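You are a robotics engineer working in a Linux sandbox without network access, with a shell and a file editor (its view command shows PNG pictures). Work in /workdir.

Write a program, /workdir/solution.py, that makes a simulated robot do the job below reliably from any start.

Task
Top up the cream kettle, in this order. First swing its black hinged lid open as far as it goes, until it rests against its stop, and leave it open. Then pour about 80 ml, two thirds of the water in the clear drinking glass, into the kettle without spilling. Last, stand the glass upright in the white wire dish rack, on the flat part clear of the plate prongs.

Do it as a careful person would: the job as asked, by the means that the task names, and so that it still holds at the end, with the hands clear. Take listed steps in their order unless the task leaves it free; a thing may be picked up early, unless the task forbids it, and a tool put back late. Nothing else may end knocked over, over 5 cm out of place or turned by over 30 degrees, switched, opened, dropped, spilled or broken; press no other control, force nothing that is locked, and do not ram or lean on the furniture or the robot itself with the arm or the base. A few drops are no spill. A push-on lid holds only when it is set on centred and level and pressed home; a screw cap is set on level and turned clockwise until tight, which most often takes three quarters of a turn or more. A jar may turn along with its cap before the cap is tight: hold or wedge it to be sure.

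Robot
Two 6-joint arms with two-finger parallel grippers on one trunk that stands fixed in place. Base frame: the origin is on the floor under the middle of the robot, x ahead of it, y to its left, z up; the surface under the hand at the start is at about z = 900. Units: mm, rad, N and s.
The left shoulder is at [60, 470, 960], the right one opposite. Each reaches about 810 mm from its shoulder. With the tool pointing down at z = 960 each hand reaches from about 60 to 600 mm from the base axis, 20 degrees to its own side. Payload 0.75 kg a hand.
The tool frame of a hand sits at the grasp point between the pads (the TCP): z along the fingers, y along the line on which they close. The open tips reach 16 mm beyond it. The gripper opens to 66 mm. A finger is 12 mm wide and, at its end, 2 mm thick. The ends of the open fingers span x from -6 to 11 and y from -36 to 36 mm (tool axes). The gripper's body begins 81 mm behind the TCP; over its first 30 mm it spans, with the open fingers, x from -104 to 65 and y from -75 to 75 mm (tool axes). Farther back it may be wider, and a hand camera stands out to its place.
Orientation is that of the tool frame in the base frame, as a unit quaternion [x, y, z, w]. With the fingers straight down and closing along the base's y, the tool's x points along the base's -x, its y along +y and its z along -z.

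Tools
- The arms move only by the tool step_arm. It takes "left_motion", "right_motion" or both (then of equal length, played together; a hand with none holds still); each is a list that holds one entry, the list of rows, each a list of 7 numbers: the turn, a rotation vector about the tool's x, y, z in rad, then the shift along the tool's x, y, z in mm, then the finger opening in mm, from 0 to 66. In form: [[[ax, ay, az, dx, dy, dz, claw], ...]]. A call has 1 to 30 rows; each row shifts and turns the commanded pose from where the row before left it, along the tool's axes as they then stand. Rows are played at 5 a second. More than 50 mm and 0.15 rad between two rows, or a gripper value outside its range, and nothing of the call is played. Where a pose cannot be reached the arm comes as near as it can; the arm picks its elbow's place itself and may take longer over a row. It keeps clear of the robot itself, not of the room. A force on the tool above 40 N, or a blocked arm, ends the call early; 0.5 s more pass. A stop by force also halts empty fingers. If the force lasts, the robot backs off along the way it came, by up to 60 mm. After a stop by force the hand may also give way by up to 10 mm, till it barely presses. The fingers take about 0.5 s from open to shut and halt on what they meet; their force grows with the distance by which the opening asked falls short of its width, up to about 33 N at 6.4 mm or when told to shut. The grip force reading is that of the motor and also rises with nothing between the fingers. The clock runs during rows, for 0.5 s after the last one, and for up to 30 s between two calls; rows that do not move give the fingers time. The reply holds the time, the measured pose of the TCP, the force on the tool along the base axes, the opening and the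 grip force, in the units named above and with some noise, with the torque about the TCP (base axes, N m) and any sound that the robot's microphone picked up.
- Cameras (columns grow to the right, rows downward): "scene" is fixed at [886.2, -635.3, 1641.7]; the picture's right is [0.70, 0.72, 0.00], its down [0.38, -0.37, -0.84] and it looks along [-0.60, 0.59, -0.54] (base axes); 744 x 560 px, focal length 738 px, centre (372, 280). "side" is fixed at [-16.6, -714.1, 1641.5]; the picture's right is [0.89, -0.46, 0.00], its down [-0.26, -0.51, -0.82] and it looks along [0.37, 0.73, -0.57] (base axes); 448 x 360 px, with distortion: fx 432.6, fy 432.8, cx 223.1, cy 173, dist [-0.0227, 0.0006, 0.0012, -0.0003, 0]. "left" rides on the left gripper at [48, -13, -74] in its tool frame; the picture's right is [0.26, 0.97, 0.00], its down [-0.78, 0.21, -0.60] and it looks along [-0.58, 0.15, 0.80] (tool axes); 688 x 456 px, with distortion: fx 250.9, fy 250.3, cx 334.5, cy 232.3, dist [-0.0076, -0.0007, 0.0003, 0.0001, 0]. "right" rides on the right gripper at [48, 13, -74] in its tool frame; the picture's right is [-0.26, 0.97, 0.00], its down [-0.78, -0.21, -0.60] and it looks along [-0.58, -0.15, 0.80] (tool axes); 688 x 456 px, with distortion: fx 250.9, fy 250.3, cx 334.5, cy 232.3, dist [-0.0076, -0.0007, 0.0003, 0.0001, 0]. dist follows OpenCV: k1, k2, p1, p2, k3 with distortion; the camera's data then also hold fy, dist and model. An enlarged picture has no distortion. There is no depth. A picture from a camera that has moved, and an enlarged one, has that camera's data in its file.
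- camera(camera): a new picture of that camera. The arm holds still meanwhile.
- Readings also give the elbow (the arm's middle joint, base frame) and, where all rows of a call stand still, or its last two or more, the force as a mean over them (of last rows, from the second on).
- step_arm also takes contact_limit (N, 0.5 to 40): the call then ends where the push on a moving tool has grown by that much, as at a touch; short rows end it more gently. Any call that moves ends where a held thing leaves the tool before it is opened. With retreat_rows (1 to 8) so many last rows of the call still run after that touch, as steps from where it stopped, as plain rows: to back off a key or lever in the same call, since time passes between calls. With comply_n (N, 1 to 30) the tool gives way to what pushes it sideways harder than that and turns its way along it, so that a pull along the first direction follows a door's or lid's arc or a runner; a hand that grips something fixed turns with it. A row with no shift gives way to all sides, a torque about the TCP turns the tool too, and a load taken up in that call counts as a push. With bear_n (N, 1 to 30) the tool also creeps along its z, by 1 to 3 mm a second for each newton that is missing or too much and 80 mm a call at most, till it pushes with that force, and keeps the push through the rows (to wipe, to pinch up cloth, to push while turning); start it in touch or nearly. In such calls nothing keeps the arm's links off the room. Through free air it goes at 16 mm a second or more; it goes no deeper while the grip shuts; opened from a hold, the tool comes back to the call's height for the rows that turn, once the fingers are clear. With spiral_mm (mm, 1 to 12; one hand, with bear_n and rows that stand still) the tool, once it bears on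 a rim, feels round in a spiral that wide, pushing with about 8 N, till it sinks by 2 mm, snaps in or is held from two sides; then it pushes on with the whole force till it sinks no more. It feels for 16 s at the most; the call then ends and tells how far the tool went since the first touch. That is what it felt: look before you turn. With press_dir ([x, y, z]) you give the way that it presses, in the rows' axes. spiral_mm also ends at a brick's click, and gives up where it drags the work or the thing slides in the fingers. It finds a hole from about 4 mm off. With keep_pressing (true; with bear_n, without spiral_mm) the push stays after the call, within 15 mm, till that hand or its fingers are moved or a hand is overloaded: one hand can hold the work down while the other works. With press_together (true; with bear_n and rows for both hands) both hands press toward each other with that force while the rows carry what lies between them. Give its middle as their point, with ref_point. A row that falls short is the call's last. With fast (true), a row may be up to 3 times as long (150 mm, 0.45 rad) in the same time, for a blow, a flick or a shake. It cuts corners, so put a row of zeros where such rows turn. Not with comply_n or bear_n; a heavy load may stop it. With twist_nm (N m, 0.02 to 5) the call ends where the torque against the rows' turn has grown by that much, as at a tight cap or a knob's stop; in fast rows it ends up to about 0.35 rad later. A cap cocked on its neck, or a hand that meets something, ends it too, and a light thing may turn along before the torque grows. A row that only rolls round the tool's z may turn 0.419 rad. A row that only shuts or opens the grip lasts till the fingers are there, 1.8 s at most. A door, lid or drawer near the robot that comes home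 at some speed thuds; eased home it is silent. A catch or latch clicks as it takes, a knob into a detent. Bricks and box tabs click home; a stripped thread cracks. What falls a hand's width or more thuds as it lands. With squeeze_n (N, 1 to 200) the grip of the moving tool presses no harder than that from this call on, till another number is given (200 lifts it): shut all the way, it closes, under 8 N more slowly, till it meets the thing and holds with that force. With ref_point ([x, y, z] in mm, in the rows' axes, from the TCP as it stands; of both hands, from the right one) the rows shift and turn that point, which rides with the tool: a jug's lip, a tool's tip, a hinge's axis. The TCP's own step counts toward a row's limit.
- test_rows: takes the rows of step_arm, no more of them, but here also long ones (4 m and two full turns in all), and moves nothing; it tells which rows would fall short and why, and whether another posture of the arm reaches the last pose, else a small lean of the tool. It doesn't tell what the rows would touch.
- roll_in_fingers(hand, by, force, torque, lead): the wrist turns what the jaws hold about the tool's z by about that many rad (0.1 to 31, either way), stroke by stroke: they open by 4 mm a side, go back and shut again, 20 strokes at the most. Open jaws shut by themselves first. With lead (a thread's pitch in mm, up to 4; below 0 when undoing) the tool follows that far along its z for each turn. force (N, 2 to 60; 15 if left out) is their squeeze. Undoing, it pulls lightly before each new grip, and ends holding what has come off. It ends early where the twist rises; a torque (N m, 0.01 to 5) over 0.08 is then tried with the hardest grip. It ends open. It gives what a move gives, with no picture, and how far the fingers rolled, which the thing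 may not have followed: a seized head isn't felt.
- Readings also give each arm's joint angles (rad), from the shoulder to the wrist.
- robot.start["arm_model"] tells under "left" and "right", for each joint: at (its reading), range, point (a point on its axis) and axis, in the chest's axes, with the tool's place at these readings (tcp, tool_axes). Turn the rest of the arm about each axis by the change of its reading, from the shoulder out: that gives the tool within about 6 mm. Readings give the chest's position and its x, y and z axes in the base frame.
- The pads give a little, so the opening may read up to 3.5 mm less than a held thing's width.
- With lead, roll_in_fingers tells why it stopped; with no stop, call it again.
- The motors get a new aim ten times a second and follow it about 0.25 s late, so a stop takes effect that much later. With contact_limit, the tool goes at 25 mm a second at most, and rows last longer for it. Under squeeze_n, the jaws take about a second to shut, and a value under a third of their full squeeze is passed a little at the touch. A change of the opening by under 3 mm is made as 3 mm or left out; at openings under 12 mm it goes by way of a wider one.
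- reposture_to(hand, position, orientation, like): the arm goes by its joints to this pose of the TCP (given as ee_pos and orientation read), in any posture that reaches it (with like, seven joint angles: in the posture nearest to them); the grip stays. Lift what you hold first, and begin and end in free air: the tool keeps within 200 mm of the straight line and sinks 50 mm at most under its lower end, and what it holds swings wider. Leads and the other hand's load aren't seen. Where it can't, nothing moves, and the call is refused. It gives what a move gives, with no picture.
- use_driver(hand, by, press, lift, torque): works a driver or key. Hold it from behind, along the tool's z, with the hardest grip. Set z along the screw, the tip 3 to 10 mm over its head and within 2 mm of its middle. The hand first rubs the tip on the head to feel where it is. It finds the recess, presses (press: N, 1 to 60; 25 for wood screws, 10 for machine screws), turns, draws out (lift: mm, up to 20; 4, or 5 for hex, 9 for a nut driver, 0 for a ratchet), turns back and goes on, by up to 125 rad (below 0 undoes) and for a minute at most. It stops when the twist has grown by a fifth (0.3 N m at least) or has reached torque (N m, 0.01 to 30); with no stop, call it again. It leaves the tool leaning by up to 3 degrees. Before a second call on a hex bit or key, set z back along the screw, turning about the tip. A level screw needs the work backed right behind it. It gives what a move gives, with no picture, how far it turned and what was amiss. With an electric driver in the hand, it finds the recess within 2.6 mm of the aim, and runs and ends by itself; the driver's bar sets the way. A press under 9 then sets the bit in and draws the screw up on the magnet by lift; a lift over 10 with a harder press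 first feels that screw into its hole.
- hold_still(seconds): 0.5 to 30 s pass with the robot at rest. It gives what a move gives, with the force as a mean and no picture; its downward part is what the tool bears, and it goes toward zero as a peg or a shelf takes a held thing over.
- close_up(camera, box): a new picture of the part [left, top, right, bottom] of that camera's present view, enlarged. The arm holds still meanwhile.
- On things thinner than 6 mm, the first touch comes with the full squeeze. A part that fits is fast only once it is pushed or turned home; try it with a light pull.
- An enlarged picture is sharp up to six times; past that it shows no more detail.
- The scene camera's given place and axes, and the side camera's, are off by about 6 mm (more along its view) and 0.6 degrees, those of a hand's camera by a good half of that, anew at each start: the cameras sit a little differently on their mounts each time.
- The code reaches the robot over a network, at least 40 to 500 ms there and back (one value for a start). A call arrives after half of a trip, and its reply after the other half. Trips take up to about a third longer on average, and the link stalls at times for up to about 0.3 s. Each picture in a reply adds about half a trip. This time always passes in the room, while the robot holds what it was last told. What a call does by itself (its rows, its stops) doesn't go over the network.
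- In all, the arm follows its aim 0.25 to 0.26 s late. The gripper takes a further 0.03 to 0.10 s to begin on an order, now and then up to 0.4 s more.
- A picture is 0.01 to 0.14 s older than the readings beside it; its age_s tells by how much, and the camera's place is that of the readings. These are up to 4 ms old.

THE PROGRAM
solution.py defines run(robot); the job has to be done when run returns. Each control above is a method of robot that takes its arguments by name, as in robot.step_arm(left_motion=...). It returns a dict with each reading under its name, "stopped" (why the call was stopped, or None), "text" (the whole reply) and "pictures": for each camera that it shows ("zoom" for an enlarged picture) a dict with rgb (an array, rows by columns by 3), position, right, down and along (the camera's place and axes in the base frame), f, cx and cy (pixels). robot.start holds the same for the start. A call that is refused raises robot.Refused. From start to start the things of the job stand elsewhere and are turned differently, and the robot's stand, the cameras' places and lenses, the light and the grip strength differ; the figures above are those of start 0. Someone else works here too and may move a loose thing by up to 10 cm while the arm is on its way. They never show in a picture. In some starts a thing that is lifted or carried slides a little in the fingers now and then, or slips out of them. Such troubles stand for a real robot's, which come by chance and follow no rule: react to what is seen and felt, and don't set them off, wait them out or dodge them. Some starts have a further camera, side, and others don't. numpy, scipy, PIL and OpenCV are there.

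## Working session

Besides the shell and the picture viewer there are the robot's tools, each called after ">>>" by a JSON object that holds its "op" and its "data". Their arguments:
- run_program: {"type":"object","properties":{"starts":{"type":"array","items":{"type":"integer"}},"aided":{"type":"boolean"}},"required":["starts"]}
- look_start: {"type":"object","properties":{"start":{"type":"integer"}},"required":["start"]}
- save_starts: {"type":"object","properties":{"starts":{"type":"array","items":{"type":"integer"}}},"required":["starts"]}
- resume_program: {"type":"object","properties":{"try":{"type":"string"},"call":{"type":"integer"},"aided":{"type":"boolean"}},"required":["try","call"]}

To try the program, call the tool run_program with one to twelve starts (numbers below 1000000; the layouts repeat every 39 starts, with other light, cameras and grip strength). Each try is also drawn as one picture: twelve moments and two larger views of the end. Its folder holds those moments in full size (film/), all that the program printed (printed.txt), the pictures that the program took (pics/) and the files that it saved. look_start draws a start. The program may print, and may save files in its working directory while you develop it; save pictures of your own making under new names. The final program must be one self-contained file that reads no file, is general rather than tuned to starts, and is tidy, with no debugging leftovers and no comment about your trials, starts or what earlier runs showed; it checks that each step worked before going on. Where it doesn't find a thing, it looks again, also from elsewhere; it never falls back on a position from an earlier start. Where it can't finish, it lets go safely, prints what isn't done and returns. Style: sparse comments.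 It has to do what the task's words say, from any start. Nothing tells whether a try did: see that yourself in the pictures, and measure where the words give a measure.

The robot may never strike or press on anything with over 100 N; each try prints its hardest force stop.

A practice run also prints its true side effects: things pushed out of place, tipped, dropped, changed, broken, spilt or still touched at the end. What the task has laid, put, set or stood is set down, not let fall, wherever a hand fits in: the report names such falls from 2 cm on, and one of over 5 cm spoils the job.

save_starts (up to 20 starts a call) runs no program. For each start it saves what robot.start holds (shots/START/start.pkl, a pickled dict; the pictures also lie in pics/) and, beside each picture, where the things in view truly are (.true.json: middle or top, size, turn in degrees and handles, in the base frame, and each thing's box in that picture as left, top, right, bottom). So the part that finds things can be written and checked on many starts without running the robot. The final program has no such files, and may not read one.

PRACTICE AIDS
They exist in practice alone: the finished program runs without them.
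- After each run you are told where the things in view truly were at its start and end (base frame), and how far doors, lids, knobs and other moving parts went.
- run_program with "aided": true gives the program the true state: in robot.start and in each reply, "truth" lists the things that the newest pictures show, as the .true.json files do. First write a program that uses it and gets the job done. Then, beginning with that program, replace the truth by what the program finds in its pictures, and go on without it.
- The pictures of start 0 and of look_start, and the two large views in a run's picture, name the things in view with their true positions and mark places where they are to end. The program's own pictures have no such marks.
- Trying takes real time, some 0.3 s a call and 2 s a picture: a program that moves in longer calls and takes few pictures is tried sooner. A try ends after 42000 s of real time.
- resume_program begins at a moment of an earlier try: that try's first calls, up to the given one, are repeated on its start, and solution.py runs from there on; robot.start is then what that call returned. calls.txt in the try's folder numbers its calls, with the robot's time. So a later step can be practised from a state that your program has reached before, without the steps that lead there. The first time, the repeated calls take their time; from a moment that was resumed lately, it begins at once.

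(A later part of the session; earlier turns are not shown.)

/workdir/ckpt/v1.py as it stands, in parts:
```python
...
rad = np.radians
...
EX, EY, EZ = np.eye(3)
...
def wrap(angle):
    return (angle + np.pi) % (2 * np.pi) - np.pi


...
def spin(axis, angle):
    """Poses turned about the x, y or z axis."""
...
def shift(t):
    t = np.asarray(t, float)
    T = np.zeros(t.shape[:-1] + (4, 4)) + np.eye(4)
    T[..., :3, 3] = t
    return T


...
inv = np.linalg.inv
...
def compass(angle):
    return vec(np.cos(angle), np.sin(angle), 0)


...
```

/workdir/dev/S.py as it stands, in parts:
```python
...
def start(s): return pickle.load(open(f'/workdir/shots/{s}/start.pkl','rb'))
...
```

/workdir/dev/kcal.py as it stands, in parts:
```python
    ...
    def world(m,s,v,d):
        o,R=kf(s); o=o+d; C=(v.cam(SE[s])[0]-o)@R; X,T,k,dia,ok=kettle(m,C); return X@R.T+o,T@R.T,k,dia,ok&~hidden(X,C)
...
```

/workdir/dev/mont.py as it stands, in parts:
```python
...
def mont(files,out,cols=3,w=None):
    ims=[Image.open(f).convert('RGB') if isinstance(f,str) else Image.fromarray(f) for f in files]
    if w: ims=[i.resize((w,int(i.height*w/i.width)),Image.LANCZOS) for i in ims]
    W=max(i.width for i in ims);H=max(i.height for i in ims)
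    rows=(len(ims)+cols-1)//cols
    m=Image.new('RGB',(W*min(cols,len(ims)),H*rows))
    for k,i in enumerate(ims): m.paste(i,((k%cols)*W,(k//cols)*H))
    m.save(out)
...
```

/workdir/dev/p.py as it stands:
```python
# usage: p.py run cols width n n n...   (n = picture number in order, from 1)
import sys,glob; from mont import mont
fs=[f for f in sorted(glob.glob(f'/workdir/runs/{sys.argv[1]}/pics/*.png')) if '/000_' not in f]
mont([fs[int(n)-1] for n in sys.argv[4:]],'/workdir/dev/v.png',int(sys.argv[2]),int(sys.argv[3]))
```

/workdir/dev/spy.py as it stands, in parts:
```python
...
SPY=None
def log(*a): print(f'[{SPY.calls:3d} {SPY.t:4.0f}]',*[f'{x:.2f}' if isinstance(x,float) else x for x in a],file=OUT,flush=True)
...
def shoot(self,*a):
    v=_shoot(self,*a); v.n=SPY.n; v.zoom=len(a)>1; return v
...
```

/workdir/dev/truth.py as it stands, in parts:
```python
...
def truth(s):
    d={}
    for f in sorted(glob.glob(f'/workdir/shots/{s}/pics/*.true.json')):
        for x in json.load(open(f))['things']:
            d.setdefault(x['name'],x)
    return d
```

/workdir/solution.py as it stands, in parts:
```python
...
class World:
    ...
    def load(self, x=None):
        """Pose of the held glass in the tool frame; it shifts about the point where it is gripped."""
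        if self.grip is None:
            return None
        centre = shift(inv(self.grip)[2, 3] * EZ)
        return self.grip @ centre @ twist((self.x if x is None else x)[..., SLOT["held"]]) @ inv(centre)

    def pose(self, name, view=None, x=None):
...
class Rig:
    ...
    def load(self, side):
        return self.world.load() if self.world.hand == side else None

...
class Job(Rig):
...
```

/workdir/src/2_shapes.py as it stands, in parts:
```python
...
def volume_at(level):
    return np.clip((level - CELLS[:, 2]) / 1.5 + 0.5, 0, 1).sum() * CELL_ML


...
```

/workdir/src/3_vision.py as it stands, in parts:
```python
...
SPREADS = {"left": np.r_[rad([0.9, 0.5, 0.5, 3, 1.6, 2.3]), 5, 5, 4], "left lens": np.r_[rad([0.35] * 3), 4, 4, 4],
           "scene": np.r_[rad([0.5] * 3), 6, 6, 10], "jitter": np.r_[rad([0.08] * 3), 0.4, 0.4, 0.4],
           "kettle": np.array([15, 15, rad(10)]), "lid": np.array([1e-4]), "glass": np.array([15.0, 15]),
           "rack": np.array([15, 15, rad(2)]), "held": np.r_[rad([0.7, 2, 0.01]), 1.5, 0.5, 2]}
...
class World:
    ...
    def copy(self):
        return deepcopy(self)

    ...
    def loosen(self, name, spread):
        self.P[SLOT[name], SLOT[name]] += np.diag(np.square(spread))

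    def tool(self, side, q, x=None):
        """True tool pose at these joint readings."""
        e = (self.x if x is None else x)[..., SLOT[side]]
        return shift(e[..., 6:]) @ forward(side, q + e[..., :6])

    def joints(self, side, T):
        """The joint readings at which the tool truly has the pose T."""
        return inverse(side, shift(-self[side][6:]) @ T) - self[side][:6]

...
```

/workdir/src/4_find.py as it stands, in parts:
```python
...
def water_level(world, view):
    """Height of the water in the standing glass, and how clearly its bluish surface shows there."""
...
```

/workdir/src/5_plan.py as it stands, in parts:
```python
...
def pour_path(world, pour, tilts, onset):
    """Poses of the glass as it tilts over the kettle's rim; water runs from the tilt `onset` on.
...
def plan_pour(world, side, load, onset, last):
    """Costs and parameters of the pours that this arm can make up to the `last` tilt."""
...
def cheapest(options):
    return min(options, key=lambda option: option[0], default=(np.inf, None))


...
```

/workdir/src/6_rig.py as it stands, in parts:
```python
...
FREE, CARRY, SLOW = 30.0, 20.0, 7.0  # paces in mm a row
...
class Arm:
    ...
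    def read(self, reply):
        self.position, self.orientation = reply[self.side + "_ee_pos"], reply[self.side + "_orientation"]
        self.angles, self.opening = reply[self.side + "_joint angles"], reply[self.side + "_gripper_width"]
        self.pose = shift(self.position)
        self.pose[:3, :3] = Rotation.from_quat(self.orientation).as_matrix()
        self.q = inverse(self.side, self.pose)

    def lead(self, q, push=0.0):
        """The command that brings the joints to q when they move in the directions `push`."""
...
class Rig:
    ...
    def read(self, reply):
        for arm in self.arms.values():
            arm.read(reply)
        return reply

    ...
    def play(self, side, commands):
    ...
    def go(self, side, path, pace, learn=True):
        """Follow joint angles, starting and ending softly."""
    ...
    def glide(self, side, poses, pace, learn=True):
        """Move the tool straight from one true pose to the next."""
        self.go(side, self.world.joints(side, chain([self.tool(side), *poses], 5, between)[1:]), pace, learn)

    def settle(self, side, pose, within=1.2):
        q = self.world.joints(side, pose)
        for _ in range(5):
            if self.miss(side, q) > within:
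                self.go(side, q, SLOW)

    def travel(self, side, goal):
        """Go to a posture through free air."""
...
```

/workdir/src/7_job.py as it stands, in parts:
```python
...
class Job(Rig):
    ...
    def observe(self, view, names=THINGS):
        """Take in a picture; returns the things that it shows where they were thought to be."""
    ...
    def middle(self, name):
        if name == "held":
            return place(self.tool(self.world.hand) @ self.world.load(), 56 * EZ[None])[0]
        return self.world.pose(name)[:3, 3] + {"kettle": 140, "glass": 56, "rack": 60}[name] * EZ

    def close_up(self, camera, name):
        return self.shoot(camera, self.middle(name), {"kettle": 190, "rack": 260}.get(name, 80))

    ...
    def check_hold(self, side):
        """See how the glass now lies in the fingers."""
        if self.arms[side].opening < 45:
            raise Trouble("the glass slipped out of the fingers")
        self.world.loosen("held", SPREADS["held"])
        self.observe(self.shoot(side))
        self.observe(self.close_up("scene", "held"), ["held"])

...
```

```bash
cd /workdir; for s in 2 3 5 6; do echo == $s; grep -n -E "water |pour |check_hold.*->|REPLY|TROUBLE|fetch|grip_opt" runs/013_start$s/log.txt | cut -c1-200; done
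```

```text
== 2
51:[ 68  146] water -> 119.89 cpu 1 K [4. 5.] 0 lid 82.00 82 G [2.9 4.4] [327.0, 255.0, 956.0] 0
52:[ 68  146] grip_options left -> [8, 8, 8, 8] cpu 0
53:[ 68  146] grip_options right -> [11, 14, 14, 19] cpu 1
65:[ 86  177] fetch -> left cpu 3 K [4. 5.] 0 lid 82.00 82 H [ 3.7  3.7 -1.2] tilt 1 0.20 [0. 0.] [0. 0. 0.]
68:[ 91  192] check_hold left -> None cpu 1 K [4. 5.] 0 lid 82.00 82 H [3.3 2.7 0.2] tilt 0 0.60 [-0.4 -0.4] [ 0.6  0.1 -0. ]
73:[ 96  198] check_hold left -> None cpu 0 K [4. 5.] 0 lid 82.00 82 H [1.9 3.5 0.7] tilt 43 43.70 [-0.6  0.8] [-1.7  0.1  2. ]
77:[102  211] check_hold left -> None cpu 0 K [4. 5.] 0 lid 82.00 82 H [2.  3.8 0.8] tilt 74 74.00 [-0.4  0.1] [-1.6  0.4  1.7]
78:[110  230] pour left 0.96 1.34 -> None cpu 3 K [4. 5.] 0 lid 81.90 82 H [5.6 5.8 1.9] tilt 0 1.00 [-0.4  0.1] [-1.6  0.4  1.7]
79:[110  230] grip_options left rack -> [10, 7, 6, 9, 6] cpu 1
83:[115  247] check_hold left -> None cpu 0 K [4. 5.] 0 lid 81.90 82 H [ 1.   2.7 -2.3] tilt 1 0.90 [-0.8  0.5] [-3.6  0.8 -0.8]
86:[118  250] check_hold left -> None cpu 1 K [4. 5.] 0 lid 81.90 82 H [ 1.   2.8 -1.7] tilt 1 0.20 [-0.7  0.6] [-4.1  0.8 -1.1]
97:[132  271] water -> 37.14 cpu 1 K [3. 5.] 0 lid 81.90 82 G [1.8 3.9] [331.0, 255.0, 956.0] 0
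98:[132  271] grip_options left rack -> [10, 7, 6, 9, 6] cpu 1
109:[147  294] fetch rack -> left cpu 2 K [3. 4.] 0 lid 81.90 82 H [ 0.9  4.  -1.9] tilt 0 0.30 [0. 0.] [0. 0. 0.]
112:[151  304] check_hold left -> None cpu 0 K [3. 4.] 0 lid 81.90 82 H [ 2.1  5.5 -1.1] tilt 14 14.30 [ 0.4 -0.3] [1.1 0.  0.9]
115:[154  310] check_hold left -> None cpu 0 K [3. 4.] 0 lid 81.90 82 H [ 1.6  6.3 -1. ] tilt 0 1.20 [0.5 0.8] [0.2 0.4 0.5]
== 3
35:[ 44   83] REPLY stopped in row 2 (left hand): the force on the tool passed its limit at 40 N (the readings are from after the stop); the commanded pose is now the measured one time_s: 82.7 | left_
36:[ 44   83] pull_knob TROUBLE the left arm was stopped (stopped in row 2 (left hand): the force on the tool passed its limit at 40 N (the readings are from after the stop); the commanded pose is now
38:[ 49   91] swing_lid TROUBLE the right arm did not get where it was sent
74:[115  230] water -> 120.79 cpu 1 K [-0.  0.] 0 lid 82.00 82 G [-1.7  1.5] [410.0, 198.0, 956.0] 0
75:[115  230] grip_options left -> [14, 17, 27] cpu 1
76:[115  230] grip_options right -> [11, 11, 14, 19] cpu 1
89:[134  260] fetch -> left cpu 3 K [-0.  0.] 0 lid 82.00 82 H [-1.4  1.4 33.2] tilt 0 0.20 [0. 0.] [0. 0. 0.]
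92:[139  276] check_hold left -> None cpu 1 K [-0.  0.] 0 lid 82.00 82 H [-1.4  0.  34.6] tilt 2 0.10 [ 0. -0.] [-0.  0.  0.]
96:[143  281] check_hold left -> None cpu 1 K [-0.  0.] 0 lid 82.00 82 H [-16.4 -10.   17.3] tilt 42 43.00 [-0.2  0.9] [-1.4 -0.1 -8.8]
100:[149  294] check_hold left -> None cpu 1 K [-0.  0.] 0 lid 82.00 82 H [-15.9 -10.4   1.2] tilt 73 71.80 [-0.4 -3.9] [  0.5  -0.5 -15.7]
101:[152  306] pour left 0.96 1.33 -> None cpu 3 K [-0.  0.] 0 lid 81.90 82 H [-1.  -0.9 17.4] tilt 2 0.80 [-0.4 -3.9] [  0.5  -0.5 -15.7]
102:[152  306] grip_options left rack -> [13, 8, 5, 10, 6] cpu 2
106:[157  323] check_hold left -> None cpu 1 K [-0.  0.] 0 lid 81.90 82 H [-0.4  2.3 19.8] tilt 4 1.90 [-0.3 -2.2] [ -3.6   0.2 -17.9]
109:[160  326] check_hold left -> None cpu 1 K [-0.  0.] 0 lid 81.90 82 H [-0.3  3.5 12.6] tilt 2 2.40 [-1.5 -0. ] [ -1.3   1.4 -23.6]
111:[169  339] REPLY None time_s: 339.4 | left_ee_pos: [417.8, 194.0, 1003.5] | left_orientation: [-0.238, 0.77, 0.197, 0.559] | left_wrist_force: [-0.5, 0.4, 0.6] | left_mean force: [-0.38, 0.15, 0.3
121:[176  351] water -> 36.71 cpu 1 K [1. 2.] 0 lid 81.90 82 G [-0.4  3.2] [409.0, 195.0, 956.0] 0
122:[176  351] grip_options left rack -> [13, 8, 5, 11, 6] cpu 2
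133:[200  386] fetch rack -> left cpu 4 K [2. 2.] 0 lid 81.90 82 H [ 9.8 -6.2  8.5] tilt 4 6.60 [0. 0.] [0. 0. 0.]
136:[204  397] check_hold left -> None cpu 1 K [2. 2.] 0 lid 81.90 82 H [ 8.5  8.  16.1] tilt 0 4.90 [0.5 3.7] [-1.7  0.4  6.1]
139:[207  403] check_hold left -> None cpu 1 K [2. 2.] 0 lid 81.90 82 H [ 4.6  5.2 17. ] tilt 3 2.00 [0.7 7.8] [-4.3  0.5  5.7]
== 5
50:[ 67  146] water -> 120.49 cpu 1 K [1. 0.] -1 lid 81.90 78 G [-0.8  0.6] [369.0, 242.0, 956.0] 0
51:[ 67  146] grip_options left -> [10, 12, 13, 18] cpu 1
52:[ 67  146] grip_options right -> [] cpu 1
65:[ 88  183] fetch -> left cpu 4 K [0. 0.] -1 lid 81.90 78 H [-1.2  0.5 -0. ] tilt 0 0.20 [0. 0.] [0. 0. 0.]
68:[ 93  200] check_hold left -> None cpu 1 K [1. 0.] -1 lid 81.90 78 H [-0.5 -0.5  1.6] tilt 2 1.00 [0.9 0.5] [-1.7 -0.4  1.9]
72:[ 97  206] check_hold left -> None cpu 1 K [ 1. -0.] -1 lid 81.90 78 H [-1.4  0.8  0. ] tilt 43 43.50 [1.2 0.7] [-3.9 -0.3  0.7]
76:[103  220] check_hold left -> None cpu 1 K [1. 0.] -1 lid 81.90 78 H [-3.8 -1.7 -2.3] tilt 74 73.00 [ 0.5 -0.2] [-1.5 -0.1  3.4]
77:[107  234] pour left 0.96 1.33 -> None cpu 3 K [1. 0.] -1 lid 81.90 78 H [1.4 0.4 3.2] tilt 2 0.50 [ 0.5 -0.2] [-1.5 -0.1  3.4]
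78:[107  234] grip_options left rack -> [14, 10, 5, 12, 8] cpu 2
82:[112  253] check_hold left -> None cpu 1 K [ 1. -0.] -1 lid 81.90 78 H [3.2 4.1 1.7] tilt 1 1.10 [ 0.9 -0.3] [ 0.5 -0.1  3.4]
85:[115  257] check_hold left -> None cpu 1 K [ 1. -0.] -1 lid 81.90 78 H [2.3 4.  0.3] tilt 1 0.40 [ 1.  -0.4] [ 0.6 -0.1  3.3]
96:[129  280] water -> 35.04 cpu 1 K [3. 2.] -1 lid 81.90 78 G [1.9 2.5] [366.0, 238.0, 956.0] 0
97:[129  280] grip_options left rack -> [14, 10, 5, 12, 8] cpu 2
108:[147  309] fetch rack -> left cpu 3 K [3. 2.] -1 lid 81.90 78 H [ 1.1  2.8 -1.3] tilt 0 0.20 [0. 0.] [0. 0. 0.]
111:[151  320] check_hold left -> None cpu 0 K [3. 2.] -1 lid 81.90 78 H [ 3.3  1.9 -2.8] tilt 1 0.90 [ 0.1 -0.7] [1.2 0.2 0.3]
114:[154  326] check_hold left -> None cpu 0 K [3. 2.] -1 lid 81.90 78 H [ 3.1  2.  -1.6] tilt 0 0.70 [ 0.  -0.9] [2.  0.3 0.2]
== 6
34:[ 37   72] REPLY stopped in row 2 (left hand): the force on the tool passed its limit at 40 N (the readings are from after the stop); the commanded pose is now the measured one time_s: 72.5 | left_
35:[ 37   72] pull_knob TROUBLE the left arm was stopped (stopped in row 2 (left hand): the force on the tool passed its limit at 40 N (the readings are from after the stop); the commanded pose is now
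37:[ 42   81] swing_lid TROUBLE the right arm did not get where it was sent
72:[111  216] water -> 118.68 cpu 1 K [ 1. -1.] 0 lid 81.80 80 G [0.5 1. ] [299.0, 315.0, 956.0] 0
73:[111  216] grip_options left -> [20, 43] cpu 1
74:[111  216] grip_options right -> [8, 8, 8, 8] cpu 1
87:[127  247] fetch -> left cpu 4 K [ 0. -1.] 0 lid 81.80 80 H [0.7 1.1 1.3] tilt 0 0.60 [0. 0.] [0. 0. 0.]
90:[132  260] check_hold left -> None cpu 1 K [ 0. -1.] 0 lid 81.80 80 H [-2.7  1.   0.3] tilt 1 2.00 [0.3 1.6] [-2.5 -0.1  0.2]
94:[136  266] check_hold left -> None cpu 1 K [ 1. -1.] 0 lid 81.80 80 H [-1.5  2.4 -1. ] tilt 43 43.60 [-0.2  1.4] [-2.4  0.2 -0.5]
98:[141  278] check_hold left -> None cpu 1 K [ 1. -1.] 0 lid 81.80 80 H [ 0.6  2.8 -2.8] tilt 74 74.40 [-0.2  0.4] [-1.4  0.1 -1.7]
99:[145  291] pour left 0.97 1.34 -> None cpu 3 K [ 1. -1.] 0 lid 81.80 80 H [-1.1  1.5 -1.6] tilt 1 0.60 [-0.2  0.4] [-1.4  0.1 -1.7]
100:[145  291] grip_options left rack -> [13, 8, 5, 11, 7] cpu 2
102:[145  291] set_down TROUBLE no free way for the left arm
105:[146  297] set_down TROUBLE no free way for the left arm
106:[146  297] regroup TROUBLE no free way for the left arm
109:[147  298] set_down TROUBLE no free way for the left arm
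110:[147  298] regroup TROUBLE no free way for the left arm
113:[148  300] set_down TROUBLE no free way for the left arm
114:[148  300] regroup TROUBLE no free way for the left arm
117:[149  302] set_down TROUBLE no free way for the left arm
118:[149  302] regroup TROUBLE no free way for the left arm
121:[150  304] set_down TROUBLE no free way for the left arm
122:[150  304] regroup TROUBLE no free way for the left arm
125:[151  306] set_down TROUBLE no free way for the left arm
126:[151  306] regroup TROUBLE no free way for the left arm
```

```bash
cd /workdir && for s in 2 5 6; do grep -E "see .*check_hold" runs/013_start$s/log.txt | head -6| cut -c1-100; done; ls runs/013_start2/film; cd dev; python - <<'E'
import glob; from mont import mont
def pics(r): return [f for f in sorted(glob.glob(f'/workdir/runs/{r}/pics/*.png')) if '/000_' not in f]
import re
L=[]
for s in (2,5,6):
    n=[int(m) for m in re.findall(r'see (\d+) \S+ check_hold',open(f'/workdir/runs/013_start{s}/log.txt').read())]
    L+=[pics(f'013_start{s}')[k-1] for k in n[4:6]]
mont(L,'v.png',2,744)
E
```

```text
[ 90  192]   see 26 left check_hold kettle 0.24! lid 0.14! held 0.39
[ 91  192]   see 27 scene* check_hold held 0.60
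[ 95  198]   see 30 left check_hold kettle 0.56 lid 0.57 held 0.47
[ 96  198]   see 31 scene* check_hold held 0.64
[101  211]   see 33 left check_hold kettle 0.45 lid 0.79 held 0.45
[102  211]   see 34 scene* check_hold held 0.66
[ 92  200]   see 26 left check_hold kettle 0.41 held 0.29
[ 93  200]   see 27 scene* check_hold held 0.63
[ 96  206]   see 29 left check_hold kettle 0.79 lid 0.43! held 0.42
[ 97  206]   see 30 scene* check_hold held 0.68
[102  220]   see 32 left check_hold kettle 0.72 lid 0.39! held 0.44
[103  220]   see 33 scene* check_hold held 0.57
[131  260]   see 33 left check_hold kettle 0.43 held 0.46
[132  260]   see 34 scene* check_hold held 0.60
[135  266]   see 36 left check_hold kettle 0.65 held 0.29
[136  266]   see 37 scene* check_hold held 0.58
[140  278]   see 39 left check_hold rack 0.43 kettle 0.57 lid 0.41! held 0.29
[141  278]   see 40 scene* check_hold held 0.59
00_0s.png
01_31s.png
02_51s.png
03_76s.png
04_92s.png
05_119s.png
06_142s.png
07_169s.png
08_206s.png
09_255s.png
10_276s.png
11_330s.png
```

View /workdir/dev/v.png

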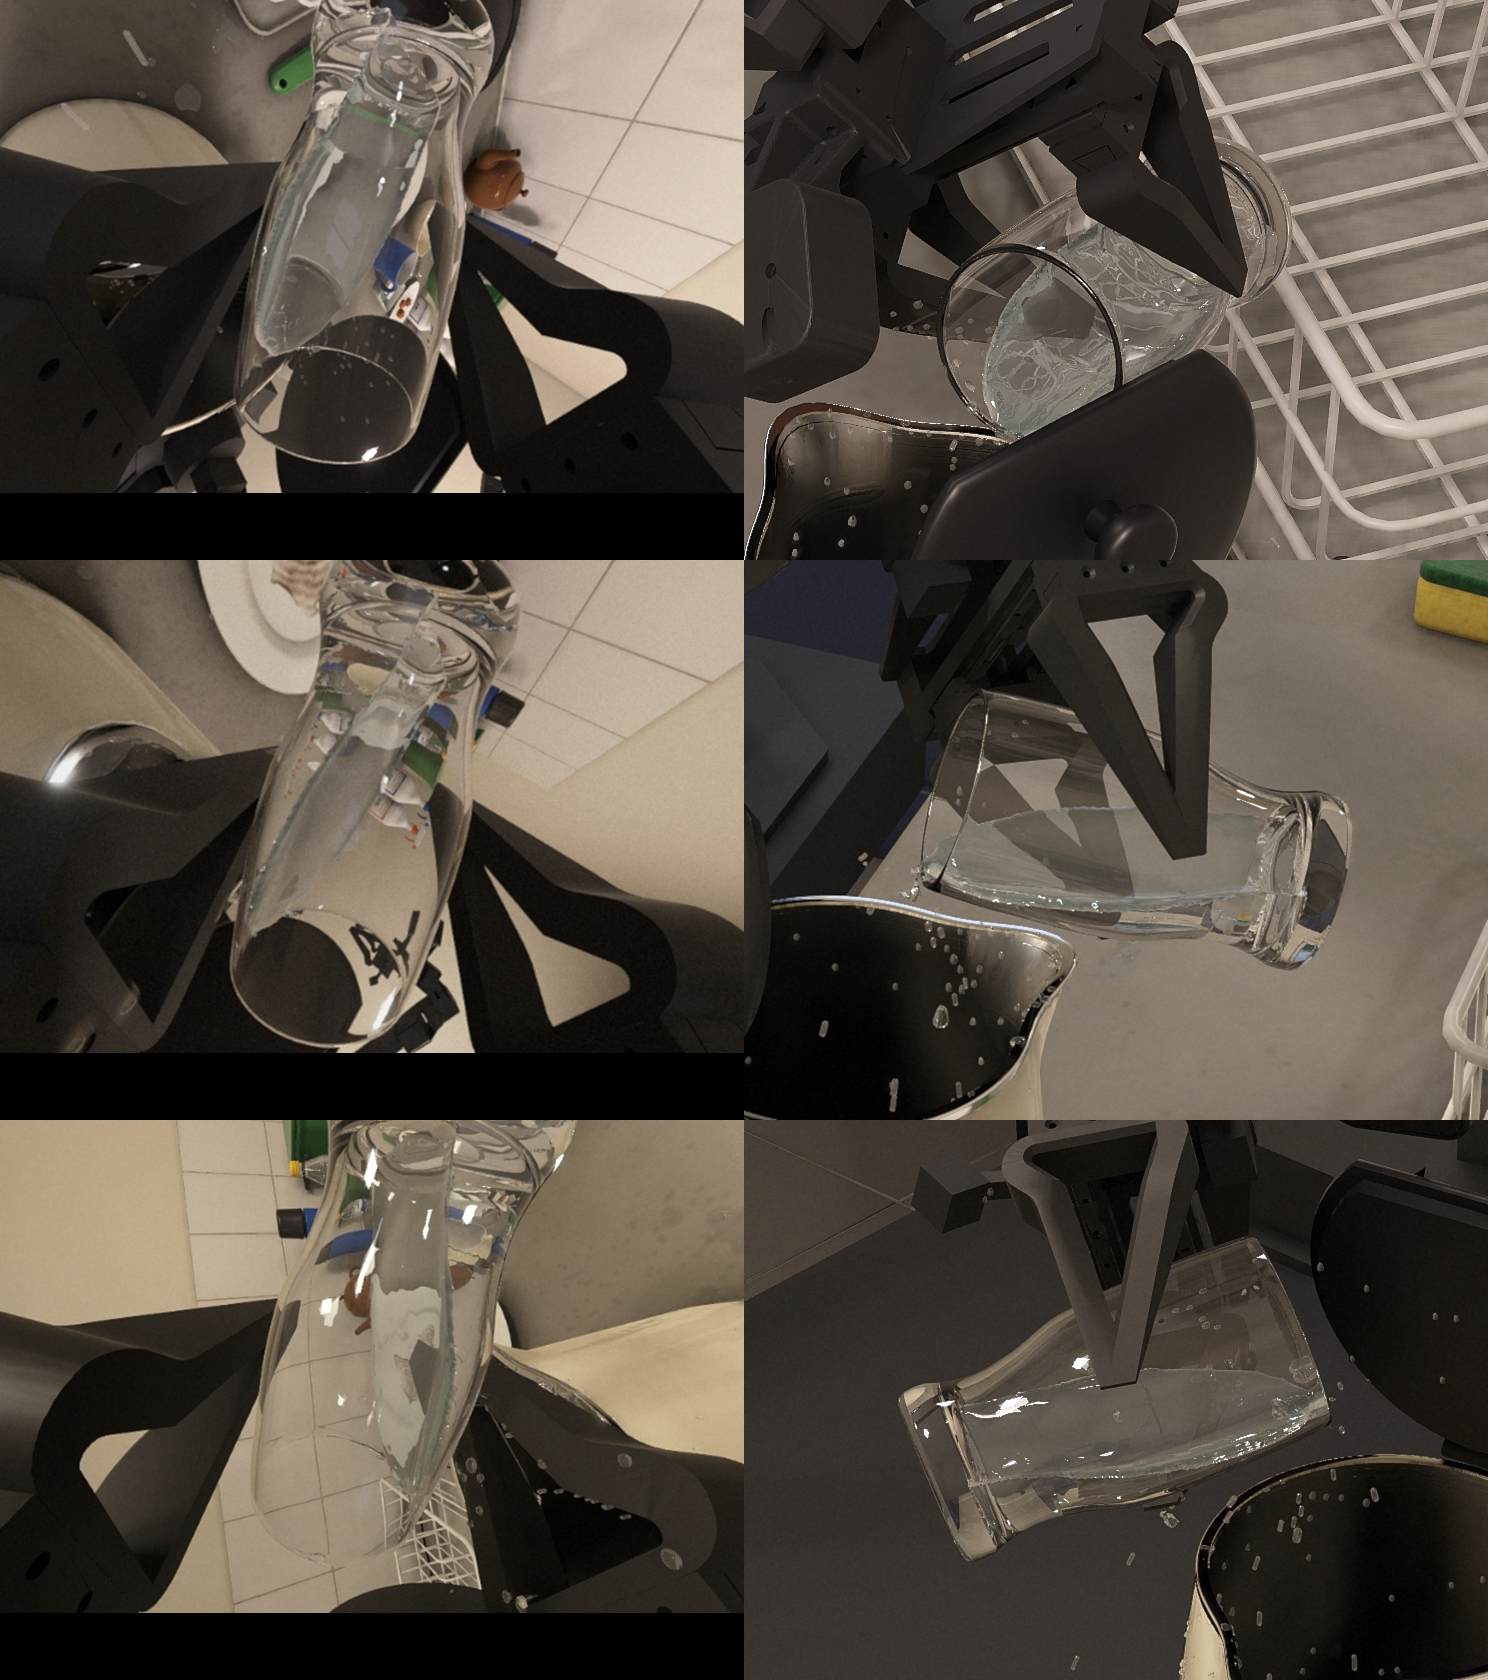

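```bash
cd /workdir
cat > dev/res.py <<'E'
# usage: res.py RUN picture_number experiment.py [NAME=VALUE ...]: solution.py for resume_program
import sys,pickle,glob,base64,re,zlib,numpy as np
run,n,exp=sys.argv[1],int(sys.argv[2]),sys.argv[3]
LOG,V=pickle.load(open(f'/workdir/runs/{run}/log.pkl','rb'))
w=[v for v in V if v[0]==n][0][5]
call=int(re.search(rf'\[ *(\d+) +\d+\] +see {n} ',open(f'/workdir/runs/{run}/log.txt').read()).group(1))
st=pickle.load(open(f"/workdir/shots/{int(run.split('start')[1])%39}/start.pkl",'rb'))
st={k:v for k,v in st.items() if k.startswith(('left','right','pictures'))}
import json
for c in list(st['pictures']): del st['pictures'][c]
for f in glob.glob(f'/workdir/runs/{run}/pics/000_*.json'):
    if 'true' in f: continue
    import cv2
    p=json.load(open(f)); p['rgb']=cv2.imread(f[:-5]+'.png').shape; st['pictures'][f.split('000_')[1][:-5]]=p
w={k:(v.tolist() if isinstance(v,np.ndarray) else v) for k,v in w.items()}
src=''.join(open(f).read() for f in sorted(glob.glob('/workdir/src/*.py')))+open('/workdir/dev/spy.py').read()
src+=f'''
ST={st!r}
WD={w!r}
{chr(10).join(sys.argv[4:])}
def _run(robot):
    for p in ST['pictures'].values(): p['rgb']=np.zeros(p['rgb'],np.uint8)
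    robot.start=ST; job=Job(robot); job.world.__dict__.update({{k:np.array(v) if isinstance(v,list) else v for k,v in WD.items()}})
    job.read(robot.hold_still(seconds=0.5))
    for s,a in job.arms.items():
        a.command=a.pose; a.claw=0.0 if s==job.world.hand or a.opening<3 else a.opening; a.claw=min(a.claw,66.0); a.payload=0.25*(s==job.world.hand)
    job.spots=[job.world.pose('glass')[:3,3]]
    experiment(job)
'''+open('/workdir/dev/'+exp).read()
open('/workdir/solution.py','w').write(src); print('call',call)
E
ls runs/013_start6/pics | head -8; sed -n 128,146p runs/013_start6/calls.txt | cut -c1-120; python - <<'E'
import pickle
L,V=pickle.load(open('/workdir/runs/013_start6/log.pkl','rb'))
print(V[-1][6]['drinking glass'],V[-1][6]['kettle'])
E
```

```text
000_left.json
000_left.png
000_right.json
000_right.png
000_scene.json
000_scene.png
000_side.json
000_side.png
128 251.6 s step_arm
129 255.9 s step_arm
130 260.5 s step_arm
131 260.6 s camera
132 261.2 s close_up
133 261.6 s camera
134 265.8 s step_arm
135 265.9 s camera
136 266.4 s close_up
137 266.8 s camera
138 272.1 s step_arm
139 277.5 s step_arm
140 277.7 s camera
141 278.3 s close_up
142 280.1 s step_arm
143 283.8 s hold_still
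144 287.2 s step_arm
145 291.0 s step_arm
146 296.6 s step_arm
{'name': 'drinking glass', 'centre': [308.0, -99.0, 1171.0], 'size': [59.0, 58.0, 112.0], 'yaw': -43.0, 'tilt': 74, 'foot_top_z': [1116.0, 1225.0]} {'name': 'kettle', 'centre': [349.0, 5.0, 998.0], 'size': [219.0, 156.0, 196.0], 'yaw': 100.0, 'tilt': 0, 'foot_top_z': [900.0, 1096.0], 'handles': [[333.0, 97.0, 1013.0]]}
```

```bash
cd /workdir && cat > dev/x5.py <<'E'
def held_level(job):
    o=[]
    for cam in job.fixed:
        job.world.loosen('held',SPREADS['held']); v=job.close_up(cam,'held'); job.observe(v,['held'])
        w=job.world.copy(); rel=w.relative
        w.relative=lambda view,names,x: rel(view,['held'],x)
        z,c=water_level(w,v); o.append((z,round(c,2),round(volume_at(z),1)))
    return o
def experiment(job):
    side=job.world.hand; arm=job.arms[side]; onset=rad(55)
    pour=cheapest(plan_pour(job.world,side,job.world.load(),onset,rad(TOP)))[1]
    def tools(t):
        t=np.array(t,float); G=pour_path(job.world,pour,t,onset)
        k=np.clip(t/rad(40),0,1)[:,None]
        return shift(k*(INWARD*compass(pour[1])+INWARD*UP*EZ))@G@inv(job.world.load())
    job.travel(side,job.world.joints(side,tools([0])[0])); job.check_hold(side)
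    job.glide(side,tools(rad(np.linspace(0,44,8)[1:])),CARRY); job.check_hold(side); job.settle(side,tools([rad(44)])[0],2.5)
    up=np.r_[44+RATE*0.1,np.arange(44+RATE*0.3,TOP,RATE*0.2),TOP]
    t=np.r_[up,[TOP]*int(round(DWELL*5)),np.arange(TOP-8,44,-8),44,44]
    last,push,cmd=arm.q,np.zeros(6),[]
    for q in job.world.joints(side,tools(rad(t))):
        last,push=q,np.clip(push+(q-last)/rad(0.15),-1,1); cmd.append(arm.lead(q,push))
    job.play(side,cmd); job.close_up('scene','held')
    job.glide(side,tools(rad(np.linspace(44,0,8)[1:])),CARRY)
    away=shift(-130*compass(pour[1])*[0.3,1,1]+60*EZ)@job.tool(side)
    job.glide(side,[away],CARRY); job.robot.hold_still(seconds=2)
    print('pour',np.degrees(pour[:2]),pour[2],t.tolist(),'level',held_level(job))
    sgn=np.sign(wrap(pour[1]-pour[0])); q=arm.q.copy(); q[5]+=sgn*2.1*SGN
    job.go(side,q,CARRY); job.robot.hold_still(seconds=5); job.close_up('scene','held'); print('tilt',SPY.truth['drinking glass']['tilt'],q)
E
python dev/res.py 013_start6 33 x5.py TOP=80 RATE=20 DWELL=0.6 INWARD=0 UP=0.7 SGN=1
```

```text
call 131
```

>>> {"op": "resume_program", "data": {"try": "013_start6", "call": 131, "aided": true}}

```text
start 6: the program ran to its end; ended at 302 s after 19 calls; force stops 1, the hardest at 40 N; side effects: spare glass tipped; spilled 45 ml or g; spare glass is still touched; something was spilt; picture: runs/014_start6/film.png
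truly, at the start (base frame, mm): kettle lid middle [360.0, -27.0, 1099.0], turned to -0.0 degrees (shut 0.0, open 82.0); drinking glass middle [299.0, 315.0, 956.0], turned -12.0 degrees; kettle middle [357.0, 1.0, 998.0], turned 98.0 degrees; rack top [595.0, 310.0, 928.0], turned -90.0 degrees; sponge middle [450.0, 605.0, 916.0]; dishwasher tablet middle [567.0, -432.0, 911.0], turned -86.0 degrees; dishwasher tablet middle [570.0, -470.0, 911.0], turned -83.0 degrees; tablet dish middle [570.0, -470.0, 917.0], turned -86.0 degrees; dishwasher tablet middle [573.0, -508.0, 911.0], turned -80.0 degrees; mug middle [565.0, -325.0, 947.0], turned -130.0 degrees; steel scourer middle [563.0, 606.0, 915.0]; dishwasher program dial middle [255.0, 340.0, 777.0], turned to 0.0 degrees (shut 0.0, open 240.0); washing-up liquid middle [665.0, 605.0, 1012.0], turned -15.0 degrees; carrot end middle [615.0, -665.0, 914.0], turned -80.0 degrees; carrot end middle [595.0, -700.0, 918.0], turned 50.0 degrees
truly, at the end (base frame, mm): kettle lid middle [345.0, 26.0, 1156.0], turned to 81.8 degrees (shut 0.0, open 82.0); drinking glass middle [267.0, -145.0, 1150.0], turned 7.0 degrees; kettle middle [349.0, 5.0, 998.0], turned 100.0 degrees; rack top [595.0, 310.0, 928.0], turned -90.0 degrees; kettle switch middle [440.0, 45.0, 922.0], turned to 0.0 degrees (shut 0.0, open 14.0); dishwasher tablet middle [567.0, -432.0, 911.0], turned -86.0 degrees; dishwasher tablet middle [570.0, -470.0, 911.0], turned -83.0 degrees; tablet dish middle [570.0, -470.0, 917.0], turned -86.0 degrees; dishwasher tablet middle [573.0, -508.0, 911.0], turned -80.0 degrees; mug middle [565.0, -325.0, 947.0], turned -130.0 degrees; top kitchen unit drawer middle [484.0, -253.0, 772.0], slid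 to 0.0 (shut 0.0, open 460.0); dinner plate middle [642.0, -130.0, 912.0], turned -90.0 degrees; carrot end middle [615.0, -665.0, 914.0], turned -80.0 degrees; carrot end middle [595.0, -700.0, 918.0], turned 50.0 degrees
truly, parts that move: kettle lid turns from 0 (shut) to 82 (open) degrees: -0 at the start, -0 to 82 on the way, 81.8 at the end; dishwasher program dial turns from 0 (shut) to 240 (open) degrees: 0 at the start, 0 to 0 on the way, 0 at the end; kettle switch turns from 0 (shut) to 14 (open) degrees: -0 at the start, -0 to -0 on the way, 0 at the end; top kitchen unit drawer slides from 0 (shut) to 460 (open) mm: 0 at the start, 0 to 0 on the way, 0 at the end
pour [-19.3  55.7] 30.0 [46.0, 50.0, 54.0, 58.0, 62.0, 66.0, 70.0, 74.0, 78.0, 80.0, 80.0, 80.0, 80.0, 72.0, 64.0, 56.0, 48.0, 44.0, 44.0] level [(np.float64(38.75), np.float32(0.62), np.float64(41.1)), (np.float64(41.0), np.float32(0.45), np.float64(45.2))]
tilt 115 [-1.5  0.9  0.3  1.2  1.3  1. ]
```

```bash
cd /workdir/dev && ls ../runs/014_start6/pics | grep png | tr '\n' ' '; cat ../runs/014_start6/log.txt | cut -c1-170; python p.py 014_start6 2 600 5 6 7 8
```

```text
163_left.png 167_left.png 168_zoom.png 170_left.png 171_zoom.png 174_zoom.png 178_zoom.png 179_zoom.png 184_zoom.png [  4  265]   see 1 left check_hold kettle 0.45 held 0.45
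[  5  265]   see 2 scene* check_hold held 0.63
[  5  265] check_hold left -> None cpu 1 K [ 1. -1.] 0 lid 81.80 80 H [-2.5  0.4  0.5] tilt 0 2.50 [0.3 2.1] [-2.7 -0.1  0.5]
[  7  270]   see 3 left check_hold kettle 0.68 held 0.29
[  8  270]   see 4 scene* check_hold held 0.56
[  8  270] check_hold left -> None cpu 0 K [ 1. -1.] 0 lid 81.80 80 H [-1.2  2.7 -0.9] tilt 43 43.80 [-0.1  1.7] [-2.6  0.2 -0.4]
[ 14  284]   see 6 scene* held_level held 0.62
[ 14  284] water_level -> [38.75, 0.62] cpu 0
[ 15  284]   see 7 side* held_level held 0.59
[ 15  284] water_level -> [41.0, 0.45] cpu 0
[ 19  302] cpu 3.14
```

View /workdir/dev/v.png

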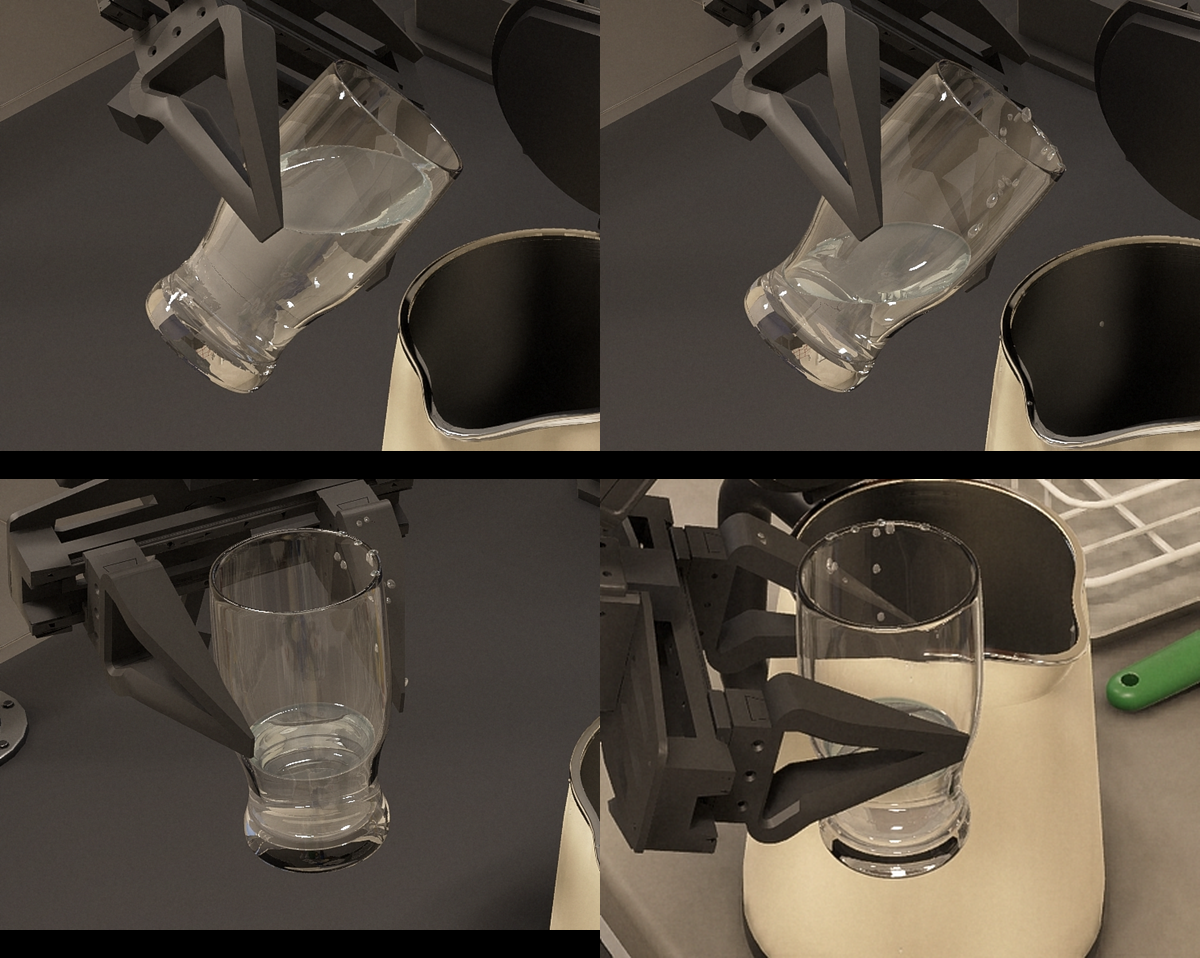

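```bash
cd /workdir && cat > dev/x5.py <<'E'
def held_level(job):
    job.world.loosen('held',SPREADS['held']); v=job.close_up('scene','held'); job.observe(v,['held'])
    w=job.world.copy(); rel=w.relative
    w.relative=lambda view,names,x: rel(view,['held'],x)
    z,c=water_level(w,v); return float(z),round(float(c),2),round(float(volume_at(z)),1)
def experiment(job):
    side=job.world.hand; arm=job.arms[side]; onset=rad(55)
    pour=cheapest(plan_pour(job.world,side,job.world.load(),onset,rad(80)))[1]
    def tools(t):
        t=np.array(t,float); G=pour_path(job.world,pour,t,onset)
        k=np.clip(t/rad(40),0,1)[:,None]
        return shift(k*(INWARD*compass(pour[1])+UP*EZ))@G@inv(job.world.load())
    job.travel(side,job.world.joints(side,tools([0])[0]))
    T0=job.tool(side); c=shift(job.middle('held'))@spin(2,pour[1]+np.pi)
    P=c@spin(1,rad(np.linspace(0,61,6)))@inv(c)@T0
    job.glide(side,P[1:],CARRY); job.robot.hold_still(seconds=3); job.glide(side,P[::-1][1:],CARRY)
    a=held_level(job)
    if not RATE: print('level',a); return
    job.glide(side,tools(rad(np.linspace(0,44,8)[1:])),CARRY); job.settle(side,tools([rad(44)])[0],2.5)
    up=np.r_[44+RATE*0.1,np.arange(44+RATE*0.3,TOP,RATE*0.2),TOP]
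    t=np.r_[up,[TOP]*int(round(DWELL*5)),np.arange(TOP-BACK,44,-BACK),44,44]
    last,push,cmd=arm.q,np.zeros(6),[]
    for q in job.world.joints(side,tools(rad(t))):
        last,push=q,np.clip(push+(q-last)/rad(0.15),-1,1); cmd.append(arm.lead(q,push))
    if PIC: job.play(side,cmd[:len(up)-1]); job.shoot('scene',job.middle('held')+40*compass(pour[1]),130); job.play(side,cmd[len(up)+int(round(DWELL*5)):])
    else: job.play(side,cmd)
    job.glide(side,tools(rad(np.linspace(44,0,8)[1:])),CARRY); job.robot.hold_still(seconds=2)
    print('level',a,held_level(job))
E
python dev/res.py 013_start6 33 x5.py TOP=80 RATE=0 DWELL=0.6 INWARD=0 UP=0 BACK=8 PIC=0
```

```text
call 131
```

>>> {"op": "resume_program", "data": {"try": "013_start6", "call": 131, "aided": true}}

```text
start 6: the program ran to its end; ended at 279 s after 7 calls; force stops 0; side effects: spilled 15 ml or g; spare glass is still touched; something was spilt; picture: runs/015_start6/film.png
truly, at the start (base frame, mm): kettle lid middle [360.0, -27.0, 1099.0], turned to -0.0 degrees (shut 0.0, open 82.0); drinking glass middle [299.0, 315.0, 956.0], turned -12.0 degrees; kettle middle [357.0, 1.0, 998.0], turned 98.0 degrees; rack top [595.0, 310.0, 928.0], turned -90.0 degrees; sponge middle [450.0, 605.0, 916.0]; dishwasher tablet middle [567.0, -432.0, 911.0], turned -86.0 degrees; dishwasher tablet middle [570.0, -470.0, 911.0], turned -83.0 degrees; tablet dish middle [570.0, -470.0, 917.0], turned -86.0 degrees; dishwasher tablet middle [573.0, -508.0, 911.0], turned -80.0 degrees; mug middle [565.0, -325.0, 947.0], turned -130.0 degrees; steel scourer middle [563.0, 606.0, 915.0]; dishwasher program dial middle [255.0, 340.0, 777.0], turned to 0.0 degrees (shut 0.0, open 240.0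); washing-up liquid middle [665.0, 605.0, 1012.0], turned -15.0 degrees; carrot end middle [615.0, -665.0, 914.0], turned -80.0 degrees; carrot end middle [595.0, -700.0, 918.0], turned 50.0 degrees
truly, at the end (base frame, mm): kettle lid middle [345.0, 26.0, 1156.0], turned to 81.8 degrees (shut 0.0, open 82.0); drinking glass middle [286.0, -130.0, 1119.0], turned -66.0 degrees; kettle middle [349.0, 5.0, 998.0], turned 100.0 degrees; rack top [595.0, 310.0, 928.0], turned -90.0 degrees; kettle switch middle [440.0, 45.0, 922.0], turned to 0.0 degrees (shut 0.0, open 14.0); dishwasher tablet middle [567.0, -432.0, 911.0], turned -86.0 degrees; dishwasher tablet middle [570.0, -470.0, 911.0], turned -83.0 degrees; tablet dish middle [570.0, -470.0, 917.0], turned -86.0 degrees; dishwasher tablet middle [573.0, -508.0, 911.0], turned -80.0 degrees; mug middle [565.0, -325.0, 947.0], turned -130.0 degrees; dinner plate middle [642.0, -130.0, 912.0], turned -90.0 degrees; top kitchen unit drawer middle [484.0, -253.0, 772.0], slid to 0.0 (shut 0.0, open 460.0); carrot end middle [615.0, -665.0, 914.0], turned -80.0 degrees; carrot end middle [595.0, -700.0, 918.0], turned 50.0 degrees
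truly, parts that move: kettle lid turns from 0 (shut) to 82 (open) degrees: -0 at the start, -0 to 81.8 on the way, 81.8 at the end; dishwasher program dial turns from 0 (shut) to 240 (open) degrees: 0 at the start, 0 to 0 on the way, 0 at the end; kettle switch turns from 0 (shut) to 14 (open) degrees: 0 at the start, 0 to 0 on the way, 0 at the end; top kitchen unit drawer slides from 0 (shut) to 460 (open) mm: 0 at the start, 0 to 0 on the way, 0 at the end
level (65.5, 0.68, 98.8)
```

```bash
cd /workdir; python dev/res.py 013_start6 33 x5.py TOP=80 RATE=20 DWELL=0.6 INWARD=0 UP=0 BACK=8 PIC=0
```

```text
call 131
```

>>> {"op": "resume_program", "data": {"try": "013_start6", "call": 131, "aided": true}}

```text
start 6: the program ran to its end; ended at 296 s after 12 calls; force stops 0; side effects: spilled 13 ml or g; spare glass is still touched; something was spilt; picture: runs/016_start6/film.png
truly, at the start (base frame, mm): kettle lid middle [360.0, -27.0, 1099.0], turned to -0.0 degrees (shut 0.0, open 82.0); drinking glass middle [299.0, 315.0, 956.0], turned -12.0 degrees; kettle middle [357.0, 1.0, 998.0], turned 98.0 degrees; rack top [595.0, 310.0, 928.0], turned -90.0 degrees; sponge middle [450.0, 605.0, 916.0]; dishwasher tablet middle [567.0, -432.0, 911.0], turned -86.0 degrees; dishwasher tablet middle [570.0, -470.0, 911.0], turned -83.0 degrees; tablet dish middle [570.0, -470.0, 917.0], turned -86.0 degrees; dishwasher tablet middle [573.0, -508.0, 911.0], turned -80.0 degrees; mug middle [565.0, -325.0, 947.0], turned -130.0 degrees; steel scourer middle [563.0, 606.0, 915.0]; dishwasher program dial middle [255.0, 340.0, 777.0], turned to 0.0 degrees (shut 0.0, open 240.0); washing-up liquid middle [665.0, 605.0, 1012.0],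 turned -15.0 degrees; carrot end middle [615.0, -665.0, 914.0], turned -80.0 degrees; carrot end middle [595.0, -700.0, 918.0], turned 50.0 degrees
truly, at the end (base frame, mm): kettle lid middle [345.0, 26.0, 1156.0], turned to 81.8 degrees (shut 0.0, open 82.0); drinking glass middle [285.0, -131.0, 1121.0], turned -67.0 degrees; kettle middle [349.0, 5.0, 998.0], turned 100.0 degrees; rack top [595.0, 310.0, 928.0], turned -90.0 degrees; kettle switch middle [440.0, 45.0, 922.0], turned to 0.0 degrees (shut 0.0, open 14.0); dishwasher tablet middle [567.0, -432.0, 911.0], turned -86.0 degrees; dishwasher tablet middle [570.0, -470.0, 911.0], turned -83.0 degrees; tablet dish middle [570.0, -470.0, 917.0], turned -86.0 degrees; dishwasher tablet middle [573.0, -508.0, 911.0], turned -80.0 degrees; mug middle [565.0, -325.0, 947.0], turned -130.0 degrees; dinner plate middle [642.0, -130.0, 912.0], turned -90.0 degrees; top kitchen unit drawer middle [484.0, -253.0, 772.0], slid to 0.0 (shut 0.0, open 460.0); carrot end middle [615.0, -665.0, 914.0], turned -80.0 degrees; carrot end middle [595.0, -700.0, 918.0], turned 50.0 degrees
truly, parts that move: kettle lid turns from 0 (shut) to 82 (open) degrees: -0 at the start, -0 to 81.8 on the way, 81.8 at the end; dishwasher program dial turns from 0 (shut) to 240 (open) degrees: 0 at the start, 0 to 0 on the way, 0 at the end; kettle switch turns from 0 (shut) to 14 (open) degrees: 0 at the start, 0 to 0 on the way, 0 at the end; top kitchen unit drawer slides from 0 (shut) to 460 (open) mm: 0 at the start, 0 to 0 on the way, 0 at the end
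level (66.0, 0.64, 100.0) (37.25, 0.47, 38.4)
```

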